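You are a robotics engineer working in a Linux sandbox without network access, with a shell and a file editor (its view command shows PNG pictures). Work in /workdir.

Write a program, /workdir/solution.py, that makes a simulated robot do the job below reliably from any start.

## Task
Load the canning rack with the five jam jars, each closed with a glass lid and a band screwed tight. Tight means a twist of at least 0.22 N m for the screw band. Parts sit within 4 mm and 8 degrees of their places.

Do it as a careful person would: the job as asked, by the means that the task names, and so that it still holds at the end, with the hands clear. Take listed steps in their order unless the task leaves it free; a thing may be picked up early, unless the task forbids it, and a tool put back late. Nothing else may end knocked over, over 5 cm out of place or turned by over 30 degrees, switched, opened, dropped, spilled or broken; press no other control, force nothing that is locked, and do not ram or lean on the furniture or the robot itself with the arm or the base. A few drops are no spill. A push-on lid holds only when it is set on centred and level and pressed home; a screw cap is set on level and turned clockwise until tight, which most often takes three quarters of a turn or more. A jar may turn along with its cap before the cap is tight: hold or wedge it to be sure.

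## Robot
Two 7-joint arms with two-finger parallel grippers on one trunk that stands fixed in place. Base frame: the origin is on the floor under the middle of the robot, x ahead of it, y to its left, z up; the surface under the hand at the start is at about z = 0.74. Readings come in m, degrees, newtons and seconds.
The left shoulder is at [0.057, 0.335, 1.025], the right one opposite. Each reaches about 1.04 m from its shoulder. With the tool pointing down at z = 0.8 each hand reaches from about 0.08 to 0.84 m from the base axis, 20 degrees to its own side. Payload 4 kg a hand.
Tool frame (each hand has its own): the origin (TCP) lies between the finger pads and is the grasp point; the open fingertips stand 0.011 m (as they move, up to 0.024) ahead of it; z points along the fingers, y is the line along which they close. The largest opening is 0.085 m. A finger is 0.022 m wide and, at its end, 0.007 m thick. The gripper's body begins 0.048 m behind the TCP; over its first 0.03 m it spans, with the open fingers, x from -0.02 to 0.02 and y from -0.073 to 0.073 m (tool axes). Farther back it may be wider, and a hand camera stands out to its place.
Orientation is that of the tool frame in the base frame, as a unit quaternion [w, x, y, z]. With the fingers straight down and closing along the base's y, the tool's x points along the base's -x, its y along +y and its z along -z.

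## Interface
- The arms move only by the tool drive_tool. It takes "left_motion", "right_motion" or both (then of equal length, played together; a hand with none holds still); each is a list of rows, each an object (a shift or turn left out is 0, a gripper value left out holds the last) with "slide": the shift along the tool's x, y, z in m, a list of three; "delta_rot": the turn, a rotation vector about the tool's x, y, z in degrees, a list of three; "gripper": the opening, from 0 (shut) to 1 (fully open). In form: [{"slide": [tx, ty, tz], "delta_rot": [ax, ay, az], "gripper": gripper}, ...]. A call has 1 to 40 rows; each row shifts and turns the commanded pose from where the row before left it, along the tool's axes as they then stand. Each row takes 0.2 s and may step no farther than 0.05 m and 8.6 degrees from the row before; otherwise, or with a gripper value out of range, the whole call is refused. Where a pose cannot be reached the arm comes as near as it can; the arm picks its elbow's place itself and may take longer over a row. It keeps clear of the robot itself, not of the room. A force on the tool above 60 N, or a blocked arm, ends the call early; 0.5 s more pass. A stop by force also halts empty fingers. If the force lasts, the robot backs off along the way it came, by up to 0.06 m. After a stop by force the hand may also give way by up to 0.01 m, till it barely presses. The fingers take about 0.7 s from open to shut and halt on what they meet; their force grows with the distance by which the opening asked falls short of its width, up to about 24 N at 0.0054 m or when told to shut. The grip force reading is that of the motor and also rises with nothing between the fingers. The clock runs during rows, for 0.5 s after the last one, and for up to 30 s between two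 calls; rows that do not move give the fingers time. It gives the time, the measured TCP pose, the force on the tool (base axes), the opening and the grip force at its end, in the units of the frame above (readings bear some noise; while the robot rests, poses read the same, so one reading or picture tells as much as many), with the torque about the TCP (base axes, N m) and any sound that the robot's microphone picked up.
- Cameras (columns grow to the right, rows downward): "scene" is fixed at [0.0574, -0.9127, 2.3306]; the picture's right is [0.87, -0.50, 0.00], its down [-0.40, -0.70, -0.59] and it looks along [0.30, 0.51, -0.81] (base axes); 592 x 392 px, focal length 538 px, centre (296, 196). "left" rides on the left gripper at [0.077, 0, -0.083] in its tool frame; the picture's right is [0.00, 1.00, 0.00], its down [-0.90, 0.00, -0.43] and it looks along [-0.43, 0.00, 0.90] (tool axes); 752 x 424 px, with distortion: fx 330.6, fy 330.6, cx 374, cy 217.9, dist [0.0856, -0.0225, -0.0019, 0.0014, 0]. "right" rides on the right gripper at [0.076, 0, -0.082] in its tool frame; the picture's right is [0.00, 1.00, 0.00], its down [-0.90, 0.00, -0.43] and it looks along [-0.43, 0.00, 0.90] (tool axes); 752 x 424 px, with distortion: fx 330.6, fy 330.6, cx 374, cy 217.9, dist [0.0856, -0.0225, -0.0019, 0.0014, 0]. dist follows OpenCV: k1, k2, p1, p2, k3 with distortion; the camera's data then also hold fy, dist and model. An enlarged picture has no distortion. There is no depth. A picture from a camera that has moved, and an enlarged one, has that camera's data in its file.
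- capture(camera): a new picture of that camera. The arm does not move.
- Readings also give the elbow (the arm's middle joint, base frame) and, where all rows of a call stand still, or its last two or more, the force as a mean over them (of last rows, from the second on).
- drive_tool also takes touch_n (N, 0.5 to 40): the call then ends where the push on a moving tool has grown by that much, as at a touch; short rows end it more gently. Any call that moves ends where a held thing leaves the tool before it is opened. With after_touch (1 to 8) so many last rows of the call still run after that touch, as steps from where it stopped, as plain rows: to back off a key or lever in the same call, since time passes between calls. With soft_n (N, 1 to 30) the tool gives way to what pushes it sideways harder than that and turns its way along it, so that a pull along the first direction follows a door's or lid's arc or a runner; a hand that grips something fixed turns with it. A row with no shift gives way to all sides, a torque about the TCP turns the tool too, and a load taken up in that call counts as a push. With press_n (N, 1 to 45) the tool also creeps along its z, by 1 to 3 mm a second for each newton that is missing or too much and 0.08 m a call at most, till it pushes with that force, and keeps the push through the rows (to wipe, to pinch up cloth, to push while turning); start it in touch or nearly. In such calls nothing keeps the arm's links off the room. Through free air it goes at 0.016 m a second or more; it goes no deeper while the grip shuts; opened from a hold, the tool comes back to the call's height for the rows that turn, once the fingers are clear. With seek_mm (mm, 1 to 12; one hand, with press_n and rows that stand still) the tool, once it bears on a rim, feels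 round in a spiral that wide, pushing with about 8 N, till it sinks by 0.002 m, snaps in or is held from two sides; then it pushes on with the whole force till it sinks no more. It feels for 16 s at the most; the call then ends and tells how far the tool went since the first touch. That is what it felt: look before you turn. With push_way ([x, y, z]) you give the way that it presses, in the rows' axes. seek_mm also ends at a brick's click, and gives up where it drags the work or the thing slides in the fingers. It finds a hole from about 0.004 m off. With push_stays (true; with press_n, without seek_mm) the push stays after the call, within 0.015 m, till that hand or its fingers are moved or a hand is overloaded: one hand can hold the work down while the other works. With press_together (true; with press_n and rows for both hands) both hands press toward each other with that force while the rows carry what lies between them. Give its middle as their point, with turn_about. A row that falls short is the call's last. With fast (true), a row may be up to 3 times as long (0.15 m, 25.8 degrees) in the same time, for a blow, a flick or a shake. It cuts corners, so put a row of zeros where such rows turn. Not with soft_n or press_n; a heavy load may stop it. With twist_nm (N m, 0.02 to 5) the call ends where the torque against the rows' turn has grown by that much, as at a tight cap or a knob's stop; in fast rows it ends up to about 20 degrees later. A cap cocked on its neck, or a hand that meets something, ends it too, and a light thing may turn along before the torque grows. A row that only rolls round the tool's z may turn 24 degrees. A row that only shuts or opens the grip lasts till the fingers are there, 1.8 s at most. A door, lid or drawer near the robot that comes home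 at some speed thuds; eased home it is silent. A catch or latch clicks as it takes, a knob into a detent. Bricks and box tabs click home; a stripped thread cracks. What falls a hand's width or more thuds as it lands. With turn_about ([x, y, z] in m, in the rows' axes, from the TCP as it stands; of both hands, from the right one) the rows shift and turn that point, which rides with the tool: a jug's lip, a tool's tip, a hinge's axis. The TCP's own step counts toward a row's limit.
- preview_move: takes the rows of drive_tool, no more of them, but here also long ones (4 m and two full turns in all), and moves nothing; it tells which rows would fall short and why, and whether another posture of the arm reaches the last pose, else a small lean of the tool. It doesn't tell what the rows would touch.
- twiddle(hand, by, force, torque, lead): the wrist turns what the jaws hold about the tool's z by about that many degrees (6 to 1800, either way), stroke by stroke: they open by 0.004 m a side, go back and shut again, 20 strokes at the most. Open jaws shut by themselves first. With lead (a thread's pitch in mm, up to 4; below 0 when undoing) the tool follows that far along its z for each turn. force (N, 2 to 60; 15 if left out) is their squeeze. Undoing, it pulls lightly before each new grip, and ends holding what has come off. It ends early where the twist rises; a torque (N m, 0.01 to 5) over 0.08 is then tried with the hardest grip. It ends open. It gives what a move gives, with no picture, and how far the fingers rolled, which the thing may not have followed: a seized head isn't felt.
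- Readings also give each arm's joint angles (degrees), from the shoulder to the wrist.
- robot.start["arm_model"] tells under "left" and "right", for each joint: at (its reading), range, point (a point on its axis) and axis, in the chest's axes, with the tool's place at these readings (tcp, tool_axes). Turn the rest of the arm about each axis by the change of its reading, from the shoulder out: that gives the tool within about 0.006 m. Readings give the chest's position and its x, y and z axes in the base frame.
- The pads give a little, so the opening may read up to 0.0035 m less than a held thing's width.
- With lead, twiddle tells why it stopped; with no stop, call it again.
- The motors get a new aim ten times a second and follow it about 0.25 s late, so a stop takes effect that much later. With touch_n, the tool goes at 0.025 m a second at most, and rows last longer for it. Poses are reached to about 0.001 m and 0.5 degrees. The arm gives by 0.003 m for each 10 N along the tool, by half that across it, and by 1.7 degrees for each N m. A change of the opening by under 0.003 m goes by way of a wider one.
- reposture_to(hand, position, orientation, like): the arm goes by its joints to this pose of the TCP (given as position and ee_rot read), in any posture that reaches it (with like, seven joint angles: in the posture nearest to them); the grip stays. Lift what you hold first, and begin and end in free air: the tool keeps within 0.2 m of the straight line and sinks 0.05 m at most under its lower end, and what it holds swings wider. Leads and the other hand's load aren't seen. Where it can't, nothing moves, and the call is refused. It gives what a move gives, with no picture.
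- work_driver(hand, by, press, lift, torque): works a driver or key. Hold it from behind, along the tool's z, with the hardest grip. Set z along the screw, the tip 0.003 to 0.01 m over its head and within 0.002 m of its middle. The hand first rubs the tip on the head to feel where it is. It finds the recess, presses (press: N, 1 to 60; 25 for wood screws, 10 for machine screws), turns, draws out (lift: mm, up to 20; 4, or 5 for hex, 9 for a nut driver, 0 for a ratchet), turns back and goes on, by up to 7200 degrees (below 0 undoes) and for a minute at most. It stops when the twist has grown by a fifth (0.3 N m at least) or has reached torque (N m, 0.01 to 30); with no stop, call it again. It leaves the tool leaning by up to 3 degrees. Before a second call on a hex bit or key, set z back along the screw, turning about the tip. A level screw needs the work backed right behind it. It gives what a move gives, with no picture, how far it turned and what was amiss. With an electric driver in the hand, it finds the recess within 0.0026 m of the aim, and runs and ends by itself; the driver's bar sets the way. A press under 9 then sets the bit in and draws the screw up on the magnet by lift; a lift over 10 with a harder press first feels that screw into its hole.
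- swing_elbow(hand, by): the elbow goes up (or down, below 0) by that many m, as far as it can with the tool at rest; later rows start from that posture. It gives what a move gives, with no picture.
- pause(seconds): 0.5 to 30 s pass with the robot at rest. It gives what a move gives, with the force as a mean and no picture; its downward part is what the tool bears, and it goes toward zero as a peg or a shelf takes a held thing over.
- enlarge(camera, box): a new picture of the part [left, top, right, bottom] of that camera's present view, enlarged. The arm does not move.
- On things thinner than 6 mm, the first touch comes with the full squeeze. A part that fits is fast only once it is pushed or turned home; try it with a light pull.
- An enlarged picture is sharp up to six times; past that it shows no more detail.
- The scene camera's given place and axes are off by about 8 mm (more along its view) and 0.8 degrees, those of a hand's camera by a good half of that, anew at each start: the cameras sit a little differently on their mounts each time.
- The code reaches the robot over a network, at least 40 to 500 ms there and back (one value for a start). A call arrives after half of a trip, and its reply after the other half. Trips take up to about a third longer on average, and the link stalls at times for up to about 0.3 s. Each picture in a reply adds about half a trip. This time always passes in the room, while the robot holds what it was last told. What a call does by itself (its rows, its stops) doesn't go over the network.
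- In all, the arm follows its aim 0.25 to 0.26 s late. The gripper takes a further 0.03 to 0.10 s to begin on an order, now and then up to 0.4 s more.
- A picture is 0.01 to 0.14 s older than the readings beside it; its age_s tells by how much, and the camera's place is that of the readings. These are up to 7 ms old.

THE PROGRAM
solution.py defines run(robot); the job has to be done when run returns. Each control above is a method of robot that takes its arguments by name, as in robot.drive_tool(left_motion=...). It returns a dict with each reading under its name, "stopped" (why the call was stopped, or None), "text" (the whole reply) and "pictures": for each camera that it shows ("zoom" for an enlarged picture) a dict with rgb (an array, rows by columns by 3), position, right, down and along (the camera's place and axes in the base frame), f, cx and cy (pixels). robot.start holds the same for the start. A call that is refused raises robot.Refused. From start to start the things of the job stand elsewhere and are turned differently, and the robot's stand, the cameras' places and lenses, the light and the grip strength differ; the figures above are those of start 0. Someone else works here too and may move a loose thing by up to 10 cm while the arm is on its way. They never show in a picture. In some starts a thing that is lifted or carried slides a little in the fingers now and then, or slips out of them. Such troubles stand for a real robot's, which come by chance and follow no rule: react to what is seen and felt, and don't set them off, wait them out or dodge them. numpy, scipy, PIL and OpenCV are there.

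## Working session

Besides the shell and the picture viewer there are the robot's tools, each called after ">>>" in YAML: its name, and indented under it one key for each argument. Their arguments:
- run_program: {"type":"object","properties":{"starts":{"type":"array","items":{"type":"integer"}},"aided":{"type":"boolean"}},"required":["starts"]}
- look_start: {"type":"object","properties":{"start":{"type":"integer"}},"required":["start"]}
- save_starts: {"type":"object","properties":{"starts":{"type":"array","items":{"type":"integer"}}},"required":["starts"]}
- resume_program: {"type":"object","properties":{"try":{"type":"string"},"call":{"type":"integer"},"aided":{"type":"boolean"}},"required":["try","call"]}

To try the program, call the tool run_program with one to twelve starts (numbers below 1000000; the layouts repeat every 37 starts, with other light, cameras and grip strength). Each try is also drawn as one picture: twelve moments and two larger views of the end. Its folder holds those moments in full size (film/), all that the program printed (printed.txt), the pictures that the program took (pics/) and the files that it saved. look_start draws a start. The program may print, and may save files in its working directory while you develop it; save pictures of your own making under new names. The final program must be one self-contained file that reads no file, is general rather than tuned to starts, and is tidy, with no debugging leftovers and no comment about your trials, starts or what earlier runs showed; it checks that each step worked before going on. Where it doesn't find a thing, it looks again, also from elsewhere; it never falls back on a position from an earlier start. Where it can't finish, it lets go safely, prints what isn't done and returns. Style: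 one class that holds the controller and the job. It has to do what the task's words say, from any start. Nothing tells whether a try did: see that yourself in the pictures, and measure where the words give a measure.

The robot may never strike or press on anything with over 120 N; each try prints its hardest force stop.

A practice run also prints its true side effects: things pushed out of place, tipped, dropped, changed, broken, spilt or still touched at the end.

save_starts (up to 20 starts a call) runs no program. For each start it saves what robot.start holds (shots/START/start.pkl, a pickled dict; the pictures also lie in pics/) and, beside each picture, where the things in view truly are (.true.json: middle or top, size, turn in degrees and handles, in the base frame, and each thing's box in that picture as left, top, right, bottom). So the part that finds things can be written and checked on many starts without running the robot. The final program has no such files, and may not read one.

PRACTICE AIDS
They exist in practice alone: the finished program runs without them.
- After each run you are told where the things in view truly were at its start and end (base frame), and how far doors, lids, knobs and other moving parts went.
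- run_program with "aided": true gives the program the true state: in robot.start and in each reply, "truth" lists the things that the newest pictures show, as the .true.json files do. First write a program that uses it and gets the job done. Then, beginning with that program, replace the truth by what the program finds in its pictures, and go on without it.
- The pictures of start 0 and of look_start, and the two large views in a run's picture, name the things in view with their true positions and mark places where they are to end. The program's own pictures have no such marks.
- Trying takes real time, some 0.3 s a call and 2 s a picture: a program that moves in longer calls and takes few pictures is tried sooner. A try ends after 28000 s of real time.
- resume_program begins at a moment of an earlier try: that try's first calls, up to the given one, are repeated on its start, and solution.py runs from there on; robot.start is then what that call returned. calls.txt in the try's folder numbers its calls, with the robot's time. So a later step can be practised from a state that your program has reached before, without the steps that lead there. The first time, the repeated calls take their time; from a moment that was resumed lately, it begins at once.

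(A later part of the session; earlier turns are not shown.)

```bash
cd /workdir && sed -n 420,850p solution.py
```

```text
    """With the elbow up: the wrist's distance from the shoulder, and the wrist's roll, bend and spin."""
    x, y, z = np.moveaxis(wrist(hand, poses), -1, 0)
    stretch = np.sqrt(x * x + y * y + z * z)
    dip = corner(stretch, FOREARM, UPPER_ARM) - np.arcsin(z / stretch)
    forearm = frame(np.degrees(np.arctan2(y, x)), 90 - np.degrees(dip))
    m = np.swapaxes(forearm, -1, -2) @ frame(poses[..., 3], poses[..., 4])
    return (stretch, *np.degrees([np.arctan2(-m[..., 1, 2], -m[..., 0, 2]), np.arccos(m[..., 2, 2].clip(-1, 1)),
                                  np.arctan2(-m[..., 2, 1], m[..., 2, 0])]))


def comfortable(hand, poses, slack=0):
    """Which poses keep the arm off its limits and off a straight wrist, where that would flip over."""
    stretch, roll, bend, spin = posture(hand, poses)
    return ((abs(stretch - 0.489) < 0.227 + 0.002 * slack) & (abs(roll) < 125 + 2 * slack)
            & (abs(bend - 64) < 45 + slack) & (abs(spin) < 145 + 2 * slack))


def within_reach(hand, poses, far=0.724):
    """The poses, drawn level toward the shoulder or pushed off it as far as the arm needs."""
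    reach = wrist(hand, poses)
    level = np.linalg.norm(reach[..., :2], axis=-1, keepdims=True)
    low, high = (np.sqrt(np.maximum(limit ** 2 - reach[..., 2:] ** 2, 1e-4)) for limit in (0.258, far))
    return np.concatenate([poses[..., :2] + reach[..., :2] * (level.clip(low, high) / level - 1), poses[..., 2:]], -1)


def view_pose(hand, point, heading, tilt, angle, z):
    """The pose at height z whose camera sees the point at that angle from the fingers' direction."""
    camera, ray = frame(heading, tilt) @ CAMERA, frame(heading, tilt - angle)[:, 2]
    position = point + ray * (z + camera[2] - point[2]) / ray[2] - camera
    return within_reach(hand, np.r_[position, heading, tilt], 0.71)


def side_way(feet, heading):
    """The poses by which a hand comes down beside a jar at each of the feet, and in to hold it."""
    return np.array([pose_at(feet + height * UP, back * UP, heading, HOLD_TILT) for back, height in
                     ((0.12, 0.2), (0.08, HOLD_HEIGHT), (0.043, HOLD_HEIGHT), (0.006, HOLD_HEIGHT))])


def fingertip(opening):
    """How far the fingertips stand ahead of the tool's origin."""
    return np.sqrt(0.0572 ** 2 - (opening / 2 - 0.005) ** 2) - 0.0327


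def grip_offset(radius, level, lowest, tilt):
    """Where in the tool's axes the table point under a grip at that level is."""
    t = np.radians(tilt)
    x = -0.006 * np.sin(t)
    z = fingertip(2 * radius) - min((level - lowest - (0.011 - abs(x)) * abs(np.sin(t))) / np.cos(t), 0.019)
    return np.array([x - level * np.sin(t), 0, z + level * np.cos(t)])


def hand_balls(opening):
    """Balls (x, y, z, radius) in the tool's axes that fill the fingers, the wrist and the camera."""
    finger = [(x, opening / 2 + r, fingertip(opening) - back, r) for back, r, half in
              ((0.004, 0.004, 0.007), (0.016, 0.006, 0.006), (0.03, 0.009, 0.005), (0.05, 0.016, 0.005))
              for x in (-half, half)] + [(0, 0.053, -0.068, 0.02)]
    return np.array(finger + [(x, -y, z, r) for x, y, z, r in finger]
                    + [(0, 0, z, 0.046) for z in (-0.1, -0.14, -0.19, -0.25)]
                    + [(0, 0, -HAND, 0.062), (0.082, 0, -0.094, 0.033), (0.055, 0, -0.165, 0.045)])


def gaps(poses, balls, posts):
    """How far each ball's middle is beside and over each post (x, y, radius, top), at each pose."""
    centres = poses[..., None, :3] + balls[:, :3] @ np.swapaxes(frame(poses[..., 3], poses[..., 4]), -1, -2)
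    return apart(centres[..., None, :], posts) - posts[:, 2], centres[..., 2:] - posts[:, 3]


def room(poses, balls, posts):
    """The least distance between the balls and the posts at each pose."""
    beside, over = gaps(poses, balls, posts)
    distance = np.hypot(beside.clip(0), over.clip(0)) + np.maximum(beside, over).clip(None, 0)
    return (distance - balls[:, 3:]).min((-1, -2))


def crowding(clearance):
    """The cost of having so little room."""
    return 4000 * (0.008 - clearance).clip(0) + 300 * (0.03 - clearance).clip(0)


def stances(hand, point, offset, tilt, opening, posts, slack=0):
    """The poses all round that bring offset to point, and each one's cost, infinite out of reach."""
    poses = pose_at(point, offset, bearing(hand, point) + np.arange(-140, 141, 5), tilt)
    cost = crowding(room(poses, hand_balls(opening), posts[1:])) + 0.08 * abs(posture(hand, poses)[3])
    able = comfortable(hand, poses, slack) & comfortable(hand, raised(poses, 0.05), slack)
    return poses, np.where(able, cost, np.inf)


def longest_arc(headings, allowed):
    """The highest and the lowest heading of the longest unbroken run of allowed ones."""
    index = np.flatnonzero(allowed)
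    if not len(index):
        raise RuntimeError('there is no room to turn the band')
    run = max(np.split(index, np.flatnonzero(np.diff(index) > 1) + 1), key=len)
    return headings[run[-1]], headings[run[0]]


# ---------------------------------------------------------------------------------- controller and job

class Canner:
    """Drives the two arms through the job.  A step that fails raises RuntimeError."""

    def __init__(self, robot):
        self.robot = robot
        self.now = robot.start
        self.aim = {hand: self.measured(hand) for hand in SIDE}
        self.heading = {hand: bearing(hand, self.aim[hand][0]) - side * self.now[hand + '_joint angles'][6]
                        for hand, side in SIDE.items()}
        self.mount = {hand: np.zeros(6) for hand in SIDE}
        self.parked = set()
        self.held = None        # the thing being carried, with its hand, its offset and the tilt that levels it
        self.rack = None        # x, y and turn
        self.rings = [SimpleNamespace(kind='ring', foot=None, filled=False) for _ in RINGS]
        self.things = []        # what lies loose on the table
        self.rounds = cycle(STANDS)
        self.views = []         # of the table, from the last survey
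        self.jar = None         # the jar in work
        self.turned = 0         # how far its band is screwed on
        self.tight = False

    # ------------------------------------------------------------------ moving

    def measured(self, hand):
        return (np.array(self.now[hand + '_position']),
                Rotation.from_quat(np.roll(self.now[hand + '_ee_rot'], -1)).as_matrix())

    def pose(self, hand):
        """The commanded pose, with its heading unwound."""
        position, axes = self.aim[hand]
        turn = np.degrees(np.arctan2(axes[0, 1], -axes[1, 1])) - self.heading[hand]
        return np.r_[position, self.heading[hand] + (turn + 180) % 360 - 180,
                     np.degrees(np.arctan2(axes[2, 0], -axes[2, 2]))]

    def drive(self, hand, poses, opening=None, **guard):
        """Play the poses as rows.  Returns whether the guard (a touch or a twist) ended them.

        A sixth number in a pose rolls the tool about its fingers.
        """
        self.parked.discard(hand)
        for first in range(0, len(poses), 40):
            part, rows = np.array(poses[first:first + 40]), []
            position, axes = self.aim[hand]
            for pose in part:
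                turned = frame(*pose[3:5]) @ Rotation.from_euler('z', sum(pose[5:]), degrees=True).as_matrix()
                rows.append({'slide': (axes.T @ (pose[:3] - position)).tolist(),
                             'delta_rot': Rotation.from_matrix(axes.T @ turned).as_rotvec(degrees=True).tolist()})
                position, axes = pose[:3], turned
            if opening is not None:
                rows[0]['gripper'] = min(opening / WIDEST, 1)
            self.now = self.robot.drive_tool(**{hand + '_motion': rows}, **guard)
            self.aim[hand], self.heading[hand] = (position, axes), part[len(part) // 2][3]
            stopped = self.now['stopped']
            if stopped or 'out of reach' in self.now['text']:
                self.aim[hand] = self.measured(hand)
                if guard and stopped and 'asked' in stopped:
                    return True
                raise RuntimeError(stopped or f'the {hand} hand fell short of its aim')
        return False

    def move(self, hand, *goals, step=0.04, opening=None, **guard):
        """Go through the goals along straight lines.  Returns whether the guard ended the move."""
        legs = []
        for a, b in zip((self.pose(hand),) + goals, goals):
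            count = max(np.linalg.norm((b - a)[:3]) / step, np.linalg.norm((b - a)[3:]) / 7.5)
            legs.append(np.linspace(a, b, int(count) + 2)[1:])
        return self.drive(hand, within_reach(hand, np.concatenate(legs)), opening, **guard)

    def settle(self, hand, pose):
        """Take out what the arm, in free air, is still off its position."""
        for _ in range(3):
            position = self.measured(hand)[0]
            if apart(position, pose) < 0.0006 and abs(position[2] - pose[2]) < 0.001:
                break
            self.aim[hand] = (position, self.aim[hand][1])
            self.move(hand, pose)

    def grip(self, hand, opening):
        """Set the fingers and return how far apart they end."""
        self.now = self.robot.drive_tool(**{hand + '_motion': [{'gripper': min(opening / WIDEST, 1)}]})
        if self.now['stopped']:
            self.aim[hand] = self.measured(hand)
        return self.now[hand + '_opening']

    def take_hold(self, hand, kind):
        if abs(self.grip(hand, 0) - 2 * SHAPES[kind].radius) > 0.004:
            raise RuntimeError(f'the fingers did not close on the {kind}')

    def rise(self, hand, z=CRUISE):
        pose = self.pose(hand)
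        if pose[2] < z - 0.002:
            self.move(hand, raised(pose, z - pose[2]), step=0.015 if self.held else 0.03)

    def travel(self, hand, goal, opening=None):
        """Take an empty hand to a pose over everything; it hangs straight on the way where it must."""
        self.rise(hand)
        start = self.pose(hand)
        direct = comfortable(hand, within_reach(hand, np.linspace(start, goal, 20)), slack=6).all()
        stops = [] if direct else [pose * [1, 1, 1, 1, 0] for pose in (start, goal)]
        self.move(hand, *stops, goal, opening=opening)
        self.aim[hand] = self.measured(hand)

    def carry(self, goal, *but):
        """Take the held thing to a pose or, if things are in the way, to just high enough over it."""
        hand, radius = self.held.hand, SHAPES[self.held.kind].radius
        start = self.pose(hand)
        line = np.linspace(start, goal, 40) * [1, 1, 0, 1, 1]
        balls = np.r_[hand_balls(2 * radius), [[*self.held.offset, radius + 0.01]]]
        beside, over = gaps(line, balls, self.posts(*but))
        below = np.r_[balls[:-1, 3] + 0.008, 0.03][:, None]
        z = max((below - over)[beside < balls[:, 3:] + 0.012].max(), start[2], goal[2])
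        self.rise(hand, z)
        self.move(hand, raised(goal, z - goal[2]), step=0.03)

    def reposture(self, hand, pose, joints):
        self.parked.discard(hand)
        self.now = self.robot.reposture_to(
            hand=hand, position=pose[:3].tolist(), like=joints,
            orientation=np.roll(Rotation.from_matrix(frame(*pose[3:])).as_quat(), 1).tolist())
        self.aim[hand], self.heading[hand] = self.measured(hand), pose[3]
        if self.now['stopped']:
            raise RuntimeError(self.now['stopped'])

    def level(self, hand, goal):
        """Bend a parked hand's wrist up, and take the hand to a nearly level pose over everything."""
        self.reposture(hand, LEVEL[hand], LEVEL_JOINTS)
        self.move(hand, goal)
        self.aim[hand] = self.measured(hand)

    def contorted(self, hand):
        """Whether the arm has left the posture that the plans assume: elbow up, wrist bent down."""
        pose, joints = self.pose(hand), self.now[hand + '_joint angles']
        return abs(joints[2]) > 90 or joints[5] < 0 or abs(joints[4] - SIDE[hand] * posture(hand, pose)[1]) > 100

    def raise_elbow(self, hand):
        across = np.cross(UP, wrist(hand, self.pose(hand)))
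        if abs((self.now[hand + '_elbow'] - SHOULDER[hand]) @ across) > 0.09 * np.linalg.norm(across):
            with suppress(self.robot.Refused):
                self.now = self.robot.swing_elbow(hand=hand, by=0.3)
                self.aim[hand] = self.measured(hand)

    def park(self, hand):
        if hand not in self.parked:
            self.rise(hand)
            if self.pose(hand)[4] > HOLD_TILT - 3:
                self.move(hand, LEVEL[hand])
            else:
                self.travel(hand, PARKED[hand], WIDEST)
            if self.contorted(hand):
                self.reposture(hand, PARKED[hand], PARKED_JOINTS)
            self.parked.add(hand)

    def use(self, hand):
        """Give the table to one hand."""
        self.park(OTHER[hand])
        self.rise(hand)
        if self.contorted(hand):
            self.park(hand)
        self.raise_elbow(hand)

    # ------------------------------------------------------------------ looking

    def capture(self, hand):
        return self.robot.capture(camera=hand)['pictures'][hand]

    def look(self, hand):
        return study(mounted(self.capture(hand), self.mount[hand]))

    def overview(self, stands):
        """(hand, picture) pairs of the table, taken by each hand from these stands."""
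        pictures = []
        for hand in sorted(SIDE, key=lambda hand: hand in self.parked):
            self.use(hand)
            for x, y, tilt in stands:
                self.travel(hand, np.array([x, y * SIDE[hand], TABLE + 0.31, 0, tilt]), WIDEST)
                pictures.append((hand, self.capture(hand)))
        return pictures

    def calibrate(self, hand, near):
        """See the rack from several sides, to learn how this hand's camera sits.  Returns the rack's pose."""
        self.use(hand)
        rack, sightings = np.r_[near[:2], 0], []
        for side, tilt, z in ((20, 20, 1.0), (85, 25, 0.92), (0, 0, 0.9), (-85, 25, 0.92), (-100, 0, 0.9)):
            centre = np.r_[rack[:2], PLATE]
            self.travel(hand, view_pose(hand, centre, bearing(hand, centre) + side, tilt, 18, z), WIDEST)
            picture = self.capture(hand)
            view = mounted(picture, self.mount[hand])
            match = match_rack(view, rack, *((0.025, 4) if sightings else (0.12, 90)))
            if match:
                sightings.append((picture, *match[1:]))
                self.mount[hand], rack = fit_mount(sightings, match[0])
        if len(sightings) < 4:
            self.mount[hand] = np.zeros(6)
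            raise RuntimeError('the rack is not where it was seen')
        # The holes look the same after half a turn; the rings do not.
        views = [study(mounted(picture, self.mount[hand])) for picture, _, _ in sightings]
        return max((rack, rack + [0, 0, np.pi]), key=lambda rack: sum(
            outline(view, on_rack(rack, RINGS), SHAPES['ring'].rims).sum() for view in views))

    def set_rack(self, rack):
        self.rack = rack
        for ring, foot in zip(self.rings, on_rack(rack, RINGS)):
            ring.foot = foot

    def racked(self):
        return [SimpleNamespace(kind='closed jar', foot=ring.foot) for ring in self.rings if ring.filled]

    def fixtures(self):
        """The rack, its rings and the jars in them."""
        return [SimpleNamespace(kind='rack', foot=np.r_[self.rack[:2], TABLE])] + self.rings + self.racked()

    def posts(self, *but):
        """The table and all that stands on it, but for some things, as posts (x, y, radius, top)."""
        return np.array([(0, 0, 9, TABLE)] + [
            (*thing.foot[:2], SHAPES[thing.kind].radius, summit(thing)[2])
            for thing in self.things + self.fixtures() if not any(thing is other for other in but)])

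    def loose(self, kind):
        """The things of a kind on the table; lidded and closed jars count as jars."""
        return [thing for thing in self.things if thing.kind.endswith(kind)]

    def vacant(self):
        return [ring for ring in self.rings if not ring.filled]

    def missing(self):
        """The kinds of part of which the table has too few for the vacant rings."""
        return [kind for kind in ('jar', 'lid', 'band')
                if sum(kind in parts(thing.kind) for thing in self.things) < len(self.vacant())]

    def survey(self):
        """Find the rack and the loose things, looking from more places while any are missing."""
        if self.rack is not None:
            self.inspect_rack()
        pictures, self.views = [], []
        for _ in STANDS if self.vacant() else []:
            pictures += self.overview(next(self.rounds))
            if self.rack is None:
                self.find_rack([study(mounted(picture, np.zeros(6))) for _, picture in pictures])
            if self.rack is not None:
                self.views += [study(mounted(picture, self.mount[hand]))
                               for hand, picture in pictures[len(self.views):]]
                self.take_stock(self.views)
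                if not self.missing():
                    break
        if self.rack is None:
            raise RuntimeError('the rack is not in sight')

    def find_rack(self, views):
        racks = [rack for rack, _ in find_all(views, ['rack'])]
        if racks:
            near = max(racks, key=lambda rack: rack.score).foot
            poses = [self.calibrate(hand, near) for hand in sorted(SIDE, key=lambda hand: hand in self.parked)]
            self.set_rack(poses[-1])

    def inspect_rack(self):
        """See from above where the rack is and in which of its rings a closed jar stands."""
        hand = 'left' if self.rack[1] > 0 else 'right'
        self.use(hand)
        seen = np.zeros(len(self.rings), bool)
        for side in (0, 70, -70):
            top = np.r_[self.rack[:2], PLATE + 0.05]
            self.travel(hand, view_pose(hand, top, bearing(hand, top) + side, 20, 18, TABLE + 0.23), WIDEST)
            view = self.look(hand)
            located = self.locate(view, self.rings[0])
            seen |= [any(jar.score > 0.5 and apart(jar.foot, ring.foot) < 0.005
                         for jar in find(view, 'closed jar', ring.foot, 0.003, 0)) for ring in self.rings]
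            if seen.all() or located and list(seen) == [ring.filled for ring in self.rings]:
                break
        for ring, filled in zip(self.rings, seen):
            ring.filled = filled

    def take_stock(self, views):
        """List the things that stand upright on the table."""
        seen = find_all(views, [kind for kind in SHAPES if kind not in ('rack', 'ring')])
        for thing, _ in seen:
            if self.jar and thing.kind == self.jar.kind:
                thing.score += 0.1 * (apart(thing.foot, self.jar.foot) < 0.015)
            elif thing.kind == 'lidded jar':
                thing.score -= 0.1      # glare on the jam looks much like a glass lid
        self.things = []
        for thing, view in sorted(seen, key=lambda pair: -pair[0].score):
            if (thing.score > 0.5 and parts(thing.kind).issubset(self.missing())
                    and not hidden(view, thing, self.things + self.fixtures())):
                self.things.append(thing)
        self.jar = next(iter(self.loose('closed jar') + self.loose('lidded jar')), None)

    def locate(self, view, thing):
        """Update where a thing is, and which way up, from a view of it.  Returns whether it shows."""
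        if thing.kind == 'ring':
            match = match_rack(view, self.rack, 0.006, 3) or match_rack(view, self.rack, 0.12, 45)
            if not match or len(match[1]) < 25 and apart(match[0], self.rack) > 0.006:
                return False
            self.set_rack(match[0])
            return True
        others = [other for other in self.things + self.fixtures() if other is not thing]
        heights = np.arange(0, 0.009, 0.008 if self.tight else 0.002) if thing.kind == 'closed jar' else [0]
        name = thing.kind.removeprefix('upturned ')
        seen = []
        for z, kind in product(heights, SHAPES.keys() & {name, 'upturned ' + name}):
            near = np.r_[thing.foot[:2], TABLE + z]
            moved = [twin for twin in find(view, kind, near, 0.13) if not hidden(view, twin, others)]
            seen += [twin for twin in find(view, kind, near, 0.009, 0) + moved if twin.score > 0.45]
        if seen:
            best = max(seen, key=lambda twin: twin.score - 2 * apart(twin.foot, thing.foot))
            thing.kind, thing.foot = best.kind, best.foot
        return bool(seen)

    def sight(self, hand, thing, headings, tilt, z):
        """Find a thing from close by; if it does not show, from higher up at the last heading.  Returns the view."""
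        for heading, higher, angle in ((headings[0], 0, 10 if self.held else 24), (headings[-1], 0.07, 8),
                                       (headings[-1], 0.15, 10 if self.held else 30)):
            pose = view_pose(hand, summit(thing), heading, tilt, angle, z + higher)
            if self.held:
                self.carry(pose)
            else:
                self.travel(hand, pose, 2 * SHAPES[thing.kind].radius + 0.026)
            view = self.look(hand)
            if self.locate(view, thing):
                return view
        raise RuntimeError(f'the {thing.kind} is not where it was')

    def find_fallen(self, kind):
        """Look from three sides at what the survey left unexplained.  Returns the missing thing, or None."""
        known = self.things + self.racked()
        for point in suspects([without(view, known) for view in self.views], SHAPES[kind].skin[0][3]):
            hand = 'left' if point[1] > 0 else 'right'
            self.use(hand)
            views = []
            for side, angle in ((80, 30), (0, 10), (-80, 30)):
                self.travel(hand, view_pose(hand, point, bearing(hand, point) + side, 0, angle, CRUISE + 0.02), WIDEST)
                views.append(without(self.look(hand), known))
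            thing = max((fit_fallen(views, name, point) for name in (kind, 'closed ' + kind) if name in SHAPES),
                        key=lambda thing: thing.score)
```

```bash
cd /workdir && sed -n 850,1268p solution.py; df -h /workdir | tail -1; du -sh runs
```

```text
                        key=lambda thing: thing.score)
            if thing.score > 0.65:
                return thing
        return None

    def check_grip(self, view):
        """See how the held thing sits in the fingers, and note it if it has slid."""
        held = self.held
        position, axes = self.measured(held.hand)
        heading, tilt = self.pose(held.hand)[3:]
        score, foot, lean = fit_held(view, SHAPES[held.kind], position + axes @ held.offset, heading)
        offset = axes.T @ (foot - position) * [1, 0, 1]
        if score > 0.35 and (np.linalg.norm(offset - held.offset) > 0.0025 or abs(lean) > 4):
            held.offset, held.tilt, held.slid = offset, tilt + lean, True

    # ------------------------------------------------------------------ planning

    def plan(self, thing, target):
        """(cost, hand, its grip's offset, its grasp) of the best way to take a thing to a target."""
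        shape, plans = SHAPES[thing.kind], []
        for hand in SIDE:
            for tilt in range(0, 56, 5):
                offset = grip_offset(shape.radius, *shape.grip, tilt)
                grasps, cost = stances(hand, thing.foot, offset, tilt, 2 * shape.radius + 0.026, self.posts(thing))
                _, then = stances(hand, target.foot + shape.seat * UP, offset, tilt,
                                  2 * shape.radius + 0.01, self.posts(thing, target))
                plans.append((cost.min() + then.min() + tilt + 8 * (hand in self.parked),
                              hand, offset, grasps[cost.argmin()]))
        return min(plans, key=lambda plan: plan[0])

    def plan_righting(self, thing):
        """(cost, hand, its grasp, its tilt once the thing is upright) of the best way to stand a thing up."""
        shape, plans = SHAPES[thing.kind], []
        point = thing.foot + thing.axis * min(shape.grip[0], 0.055 + 0.03 * thing.axis[2])
        level = point[2] - TABLE
        for hand in SIDE:
            for tilt in range(-35, 61, 5):
                offset = grip_offset(shape.radius, level, max(level - 0.013, 0.002), tilt)
                grasps, cost = stances(hand, point - level * UP, offset, tilt, 2 * shape.radius + 0.02, self.posts())
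                ahead, across, down = (thing.axis @ frame(grasps[:, 3], 0)).T
                upright = tilt + np.degrees(np.arctan2(ahead, -down))
                cost = np.where((abs(across) < 0.3) & (abs(upright - 14) < 50),
                                cost + 200 * abs(across) + 0.2 * abs(upright - 20), np.inf)
                plans.append((cost.min(), hand, grasps[cost.argmin()], upright[cost.argmin()]))
        return min(plans, key=lambda plan: plan[0])

    def easiest(self, kind, target):
        if not self.loose(kind):
            raise RuntimeError(f'no {kind} is in sight')
        return min(self.loose(kind),
                   key=lambda thing: self.plan(thing, target)[0] + 20 * apart(thing.foot, target.foot))

    def workplace(self, jar, spots):
        """(cost, spot, hand, heading) of the best way to hold a jar from the side at one of the spots."""
        posts = self.posts(jar)[1:]
        clearance = (apart(spots[:, None], posts) - posts[:, 2]).min(1) - 0.05
        far = np.max([apart(spots, shoulder) for shoulder in SHOULDER.values()], 0)
        options = [(np.inf, None, None, None)]
        for hand, side in SIDE.items():
            for heading in -side * np.arange(20, 111, 10):
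                way = side_way(spots, heading)
                stretch, roll, bend, _ = posture(hand, np.r_[np.linspace(LEVEL[hand], way[0], 6), way])
                turns = np.array([pose_at(spots + 0.15 * UP, 0 * UP, heading + side * k, 0) for k in (0, 35)])
                able = (((abs(stretch - 0.49) < 0.21) & (abs(roll) > 30) & (abs(bend - 64) < 42)).all(0)
                        & comfortable(OTHER[hand], turns).all(0) & (clearance > -0.005))
                if able.any():
                    cost = (crowding(room(way[1:, able], hand_balls(WIDEST), posts).min(0) - 0.004)
                            + crowding(clearance[able]) + 100 * abs(far[able] - 0.6)
                            + 0.1 * abs(heading + 70 * side) + 4 * (hand == 'right'))
                    options.append((cost.min(), spots[able][cost.argmin()], hand, heading))
        return min(options, key=lambda option: option[0])

    # ------------------------------------------------------------------ handling

    def pick(self, thing, plan):
        """Grip a thing as plan() says, by (cost, hand, offset, grasp), once it is seen to keep its place."""
        for _ in range(8):
            cost, hand, offset, grasp = plan()
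            if cost == np.inf:
                raise RuntimeError(f'the {thing.kind} is out of reach')
            kind, before, top = thing.kind, thing.foot, summit(thing)[2]
            self.use(hand)
            self.sight(hand, thing, [grasp[3]], grasp[4], max(CRUISE, top + 0.06))
            if apart(thing.foot, before) < 0.006 and thing.kind == kind:
                before, grasp = thing.foot, pose_at(thing.foot, offset, *grasp[3:])
                self.move(hand, *(raised(grasp, z - grasp[2]) for z in (self.pose(hand)[2], top + 0.035)), step=0.025)
                self.aim[hand] = self.measured(hand)
                if self.locate(self.look(hand), thing) and apart(thing.foot, before) < 0.003:
                    return self.grasp(hand, thing, pose_at(thing.foot, offset, *grasp[3:]))
        raise RuntimeError(f'the {thing.kind} does not keep its place')

    def grasp(self, hand, thing, pose):
        """Go down to a pose and shut the fingers on a thing."""
        if self.move(hand, pose, step=0.02, touch_n=5):
            raise RuntimeError(f'the hand met something on its way down to the {thing.kind}')
        self.settle(hand, pose)
        self.take_hold(hand, thing.kind)
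        position, axes = self.measured(hand)
        thing.hand, thing.offset = hand, axes.T @ (thing.foot - position) * [1, 0, 1]
        thing.tilt, thing.slid = pose[4], False

    def take(self, thing, target):
        """Grip a thing, right way up, so that it can be carried to a target."""
        self.pick(thing, lambda: self.plan(thing, target))
        self.things = [other for other in self.things if other is not thing]
        self.held = thing
        if thing.kind.startswith('upturned'):
            self.turn_over()

    def placings(self, foot, *but):
        """The poses all round that bring the held thing's foot to a point, and each one's cost."""
        held = self.held
        poses, cost = stances(held.hand, foot, held.offset, held.tilt,
                              2 * SHAPES[held.kind].radius + 0.01, self.posts(*but), slack=2)
        ways = within_reach(held.hand, raised(np.linspace(self.pose(held.hand), poses, 20), 0.04))
        return poses, cost + 30 * ~comfortable(held.hand, ways, slack=6).all(0)

    def lower(self, home, start, beyond):
        """Feel down from start over home to beyond it.  Returns how far over home the held thing lands."""
        hand = self.held.hand
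        if not self.move(hand, raised(home, start), step=0.005, touch_n=6):
            self.settle(hand, raised(home, start))
            self.move(hand, raised(home, -beyond), step=0.005, touch_n=3 if self.held.kind == 'lid' else 6)
        height = self.measured(hand)[0][2] - home[2]
        self.move(hand, raised(home, height))
        return height

    def aim_at(self, target):
        """Look at the target and the held thing.  Returns the pose that joins them, and the free arc."""
        held = self.held
        seat = SHAPES[held.kind].seat * UP
        for _ in range(8):
            before = target.foot
            poses, cost = self.placings(target.foot + seat, target)
            if cost.min() == np.inf:
                raise RuntimeError(f'the {target.kind} is out of reach')
            first = last = easiest = poses[cost.argmin(), 3]
            z = poses[0, 2] - seat[2] + SHAPES[target.kind].height + 0.03
            if held.kind == 'band':
                views = [view_pose(held.hand, summit(target), heading, held.tilt, 10, z) for heading in poses[:, 3]]
                cost += 30 * (posture(held.hand, np.array(views))[0] > 0.709)
                first, last = longest_arc(poses[:, 3], cost < cost.min() + 25)
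            self.check_grip(self.sight(held.hand, target, [first, easiest], held.tilt, z))
            if apart(target.foot, before) < 0.004:
                return pose_at(target.foot + seat, held.offset, first, held.tilt), first - last
        raise RuntimeError(f'the {target.kind} does not keep its place')

    def put(self, target):
        """Set the held thing on or into a target, and feel that it goes in.  Returns the free arc."""
        held, hand = self.held, self.held.hand
        rim = SHAPES[target.kind].height - SHAPES[held.kind].seat
        for nudge in (0 * UP, 0 * UP, *circle(0.0015, 0, 5)):
            home, arc = self.aim_at(target)
            if abs(self.now[hand + '_opening'] - 2 * SHAPES[held.kind].radius) > 0.003:
                raise RuntimeError(f'the {held.kind} sits badly in the fingers')
            home[:3] += nudge
            self.carry(raised(home, rim + 0.006), target)
            height = self.lower(home, rim + 0.006, 0.01)
            if -0.005 < height < min(0.6 * rim, 0.007):
                return arc
            self.move(hand, raised(home, max(rim, height) + 0.006))
            if held.slid or height > rim + 0.004:
                break
        raise RuntimeError(f'the {held.kind} does not go down at the {target.kind}')

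    def set_down(self, near):
        """Stand the held thing on the table, as near to a point as there is room."""
        held, posts = self.held, self.posts()[1:]
        spots = SPOTS[(apart(SPOTS[:, None], posts) - posts[:, 2]).min(1) > 0.045]
        least, best = 200, None
        for spot in spots[np.argsort(apart(spots, near))]:
            if 100 * apart(spot, near) < least:
                poses, cost = self.placings(spot)
                if cost.min() + 100 * apart(spot, near) < least:
                    least, best = cost.min() + 100 * apart(spot, near), (spot, poses[cost.argmin()])
        if best is None:
            raise RuntimeError(f'there is no room to set the {held.kind} down')
        spot, pose = best
        self.carry(pose)
        self.check_grip(self.look(held.hand))
        home = pose_at(spot, held.offset, pose[3], held.tilt)
        height = self.lower(home, np.clip(self.pose(held.hand)[2] - home[2], 0.005, 0.04), 0.02)
        held.foot = spot
        self.things.append(held)
        self.release()
        if height > 0.008:
            raise RuntimeError(f'the {held.kind} touched down too soon')

    def release(self):
        held, self.held = self.held, None
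        self.grip(held.hand, 2 * SHAPES[held.kind].radius + 0.01)
        self.rise(held.hand)

    def turn_over(self):
        """Pass a thing that is held upside down to the other hand, which takes it from its other end."""
        held, kind = self.held, self.held.kind.removeprefix('upturned ')
        shape = SHAPES[kind]
        giver, taker = held.hand, OTHER[held.hand]
        meeting, offset = np.array([0.5, 0, TABLE + 0.3]), grip_offset(shape.radius, *shape.grip, 0)
        offered, withdrawn = (pose_at(meeting, held.offset + back * UP, -90 * SIDE[giver], 90 + held.tilt / 2)
                              for back in (0, 0.1))
        near, far = (pose_at(meeting, offset + (back - shape.height) * UP, -90 * SIDE[taker], 90 + held.tilt / 2)
                     for back in (0, 0.09))
        rolls = np.linspace(0, 90 * SIDE[taker], 13)
        self.carry(PARKED[giver])
        self.level(giver, offered)
        self.level(taker, far)
        self.drive(taker, [[*far, roll] for roll in rolls])
        try:
            if self.drive(taker, [[*pose, rolls[-1]] for pose in np.linspace(far, near, 8)], touch_n=5):
                raise RuntimeError(f'the hands met while passing the {held.kind}')
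            self.take_hold(taker, held.kind)
            held.kind, held.hand, held.offset, held.tilt = kind, taker, offset, 0
            self.grip(giver, WIDEST)
        finally:
            self.move(giver, withdrawn, step=0.02)
            self.park(giver)
            self.drive(taker, [[*self.aim[taker][0], *far[3:], roll] for roll in rolls[::-1]])
            self.park(taker)

    def stroke(self, hand, offset, by):
        """Turn the gripped band clockwise, bearing lightly on it and following it down the thread."""
        pose = self.pose(hand)
        turns = np.linspace(0, by, int(by / 8) + 2)
        pivots = pose[:3] + frame(*pose[3:]) @ offset - np.outer(PITCH * turns / 360, UP)
        poses = pose_at(pivots, offset, pose[3] - turns, pose[4])
        self.drive(hand, np.r_[raised(poses, -0.004), poses[-1:]])
        self.turned += by

    def twist_home(self, hand, last):
        """Turn the gripped band on as far as heading last.  Returns whether it got tight."""
        while (pose := self.pose(hand))[3] > last + 3:
            turns = np.arange(0, pose[3] - last, 2.5)
            if not self.drive(hand, pose - np.outer(turns, [0, 0, PITCH / 360, 1, 0]), twist_nm=0.2):
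                break
            for count in range(14):
                twist = self.now[hand + '_wrist_torque'][2]
                if twist > TIGHT:
                    return True
                if count > 2 and twist < 0.1:
                    break
                self.move(hand, self.pose(hand) - [0, 0, 0, 1.5, 0])
        return False

    # ------------------------------------------------------------------ the job

    def stand_up(self, kind):
        """Find a missing thing that has fallen over and stand it up.  Returns whether that could be done."""
        thing = self.find_fallen(kind)
        if not thing:
            return False
        cost, hand, grasp, tilt = self.plan_righting(thing)
        if cost > 150:
            return False
        self.use(hand)
        self.travel(hand, raised(grasp, CRUISE - grasp[2]), 2 * SHAPES[kind].radius + 0.02)
        self.grasp(hand, thing, grasp)
        self.held, thing.tilt = thing, tilt
        self.rise(hand, CRUISE + 0.03)
        self.set_down(thing.foot)
        return True

    def make_room(self):
        """Choose a jar if none is in work, and move it if it cannot be held where it stands."""
        for jar in [self.jar] if self.jar else self.loose('jar'):
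            if self.workplace(jar, np.r_[jar.foot[:2], TABLE][None])[0] < (45 if self.jar else 12):
                self.jar = jar
                return
        jar = self.jar or self.easiest('jar', SimpleNamespace(foot=np.r_[self.rack[:2], TABLE + 0.1]))
        spot = self.workplace(jar, SPOTS[abs(SPOTS[:, 1]) < 0.25])[1]
        if spot is None:
            raise RuntimeError('there is no room to close a jar')
        if apart(spot, jar.foot) > 0.015:
            self.take(jar, SimpleNamespace(foot=spot))
            self.set_down(spot)
        self.jar = jar

    def put_lid_on(self):
        self.take(self.easiest('lid', self.jar), self.jar)
        self.put(self.jar)
        self.jar.kind, self.turned, self.tight = 'lidded jar', 0, False
        self.release()

    def put_band_on(self):
        band = self.easiest('band', self.jar)
        self.take(band, self.jar)
        arc = self.put(self.jar)
        self.jar.kind, self.turned, self.tight, self.held = 'closed jar', 0, False, None
        self.stroke(band.hand, band.offset, arc)
        self.grip(band.hand, 0.07)
        self.rise(band.hand)

    def tighten(self):
        """Run the band down with one hand, then hold the jar with the other and twist it tight."""
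        jar, shape = self.jar, SHAPES['closed jar']
        offset = grip_offset(shape.radius, 0.089, 0.078, 0)
        stance = SimpleNamespace()

        def plan():
            cost, _, stance.holder, stance.heading = self.workplace(jar, np.r_[jar.foot[:2], TABLE][None])
            if cost > 60:
                raise RuntimeError('there is no room to hold the jar')
            hand = OTHER[stance.holder]
            poses, costs = stances(hand, jar.foot, offset, 0, 0.07, self.posts(jar))
            stance.first, stance.last = longest_arc(poses[:, 3], costs < 40)
            return cost, hand, offset, pose_at(jar.foot, offset, stance.first, 0)

        def regrip(heading):
            self.grip(hand, 0.066)
            self.move(hand, np.r_[self.pose(hand)[:3], heading, 0])

        self.pick(jar, plan)
        hand, holder = jar.hand, stance.holder
        while self.turned < THREAD:
            self.stroke(hand, offset, min(THREAD + 15 - self.turned, stance.first - stance.last))
            if self.turned < THREAD:
                regrip(stance.first)
                self.take_hold(hand, 'band')

        # The hands' cameras and knuckles pass each other only while both face the same way.
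        first, last = min(stance.heading + 40, stance.first), max(stance.heading - 30, stance.last)
        regrip(first)
        high, *way = side_way(np.r_[self.measured(hand)[0][:2], TABLE], stance.heading)
        self.level(holder, high)
        try:
            if self.move(holder, *way, step=0.02, touch_n=7):
                raise RuntimeError('the holding hand met something on its way to the jar')
            self.settle(holder, way[-1])
            self.take_hold(holder, 'jar')
            for _ in range(int(1.5 * THREAD / (first - last))):
                self.take_hold(hand, 'band')
                self.tight = self.twist_home(hand, last)
                if self.tight:
                    break
                regrip(first)
            else:
                self.turned = 0
                raise RuntimeError('the band turns without getting tight')
        finally:
            self.grip(hand, 0.07)
            self.grip(holder, WIDEST)
            self.move(holder, way[0], high, step=0.02)
            self.park(holder)

    def load(self):
        """Set the closed jar into the farthest empty ring."""
        jar = self.jar
        ring = max(self.vacant(), key=lambda ring: ring.foot[0])
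        self.take(jar, ring)
        if jar.foot[2] > TABLE + 0.004:
            self.tight = False
            raise RuntimeError('the band stands too high to be screwed down')
        self.put(ring)
        ring.filled, self.jar, self.tight = True, None, False
        self.release()

    def next_step(self):
        if not self.jar:
            self.make_room()
        elif self.jar.kind == 'jar':
            self.put_lid_on()
        elif self.jar.kind == 'lidded jar':
            self.put_band_on()
        elif not self.tight:
            self.make_room()
            self.tighten()
        else:
            self.load()

    def let_go(self):
        """Set down what is still held, open the hands and take them out of the way."""
        if self.held and self.now[self.held.hand + '_opening'] > 0.01:
            self.set_down(self.pose(self.held.hand))
        self.held = None
        for hand in SIDE:
            if hand not in self.parked:
                self.grip(hand, self.now[hand + '_opening'] + 0.012)
                self.park(hand)

    def attempt(self):
        """Look at everything afresh and go on from there.  Returns whether that look shows the job done."""
        self.let_go()
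        self.survey()
        if not self.vacant():
            return True
        if not any(self.stand_up(kind) for kind in self.missing()):
            while self.vacant():
                self.next_step()
        return False

    def report(self, done):
        if done:
            print('Done: five jars are closed tight and stand in the rack.')
        elif not self.vacant():
            print('Not done: all five jars were loaded, but the rack could not be checked.')
        else:
            print(f'Not done: {len(self.vacant())} of the five jars are not closed and in the rack.')
            for kind in self.missing():
                print(f'A {kind} was not found standing on the table.')

    def work(self):
        """Attempt the job until it is done, or until many attempts in a row have loaded no jar."""
        done, fewest, fruitless = False, len(RINGS), 0
        while not done and fruitless < 9:
            try:
                done = self.attempt()
            except Exception as trouble:
                print(f'At {self.now["t"]} s: {trouble}')
            fruitless = 0 if len(self.vacant()) < fewest else fruitless + 1
            fewest = min(fewest, len(self.vacant()))
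        for _ in range(2):
            with suppress(RuntimeError, self.robot.Refused):
                self.let_go()
            self.held = None
        self.report(done)


def run(robot):
    Canner(robot).work()
/dev/vda        252G  5.0G   77G   7% /
3.3G	runs
```

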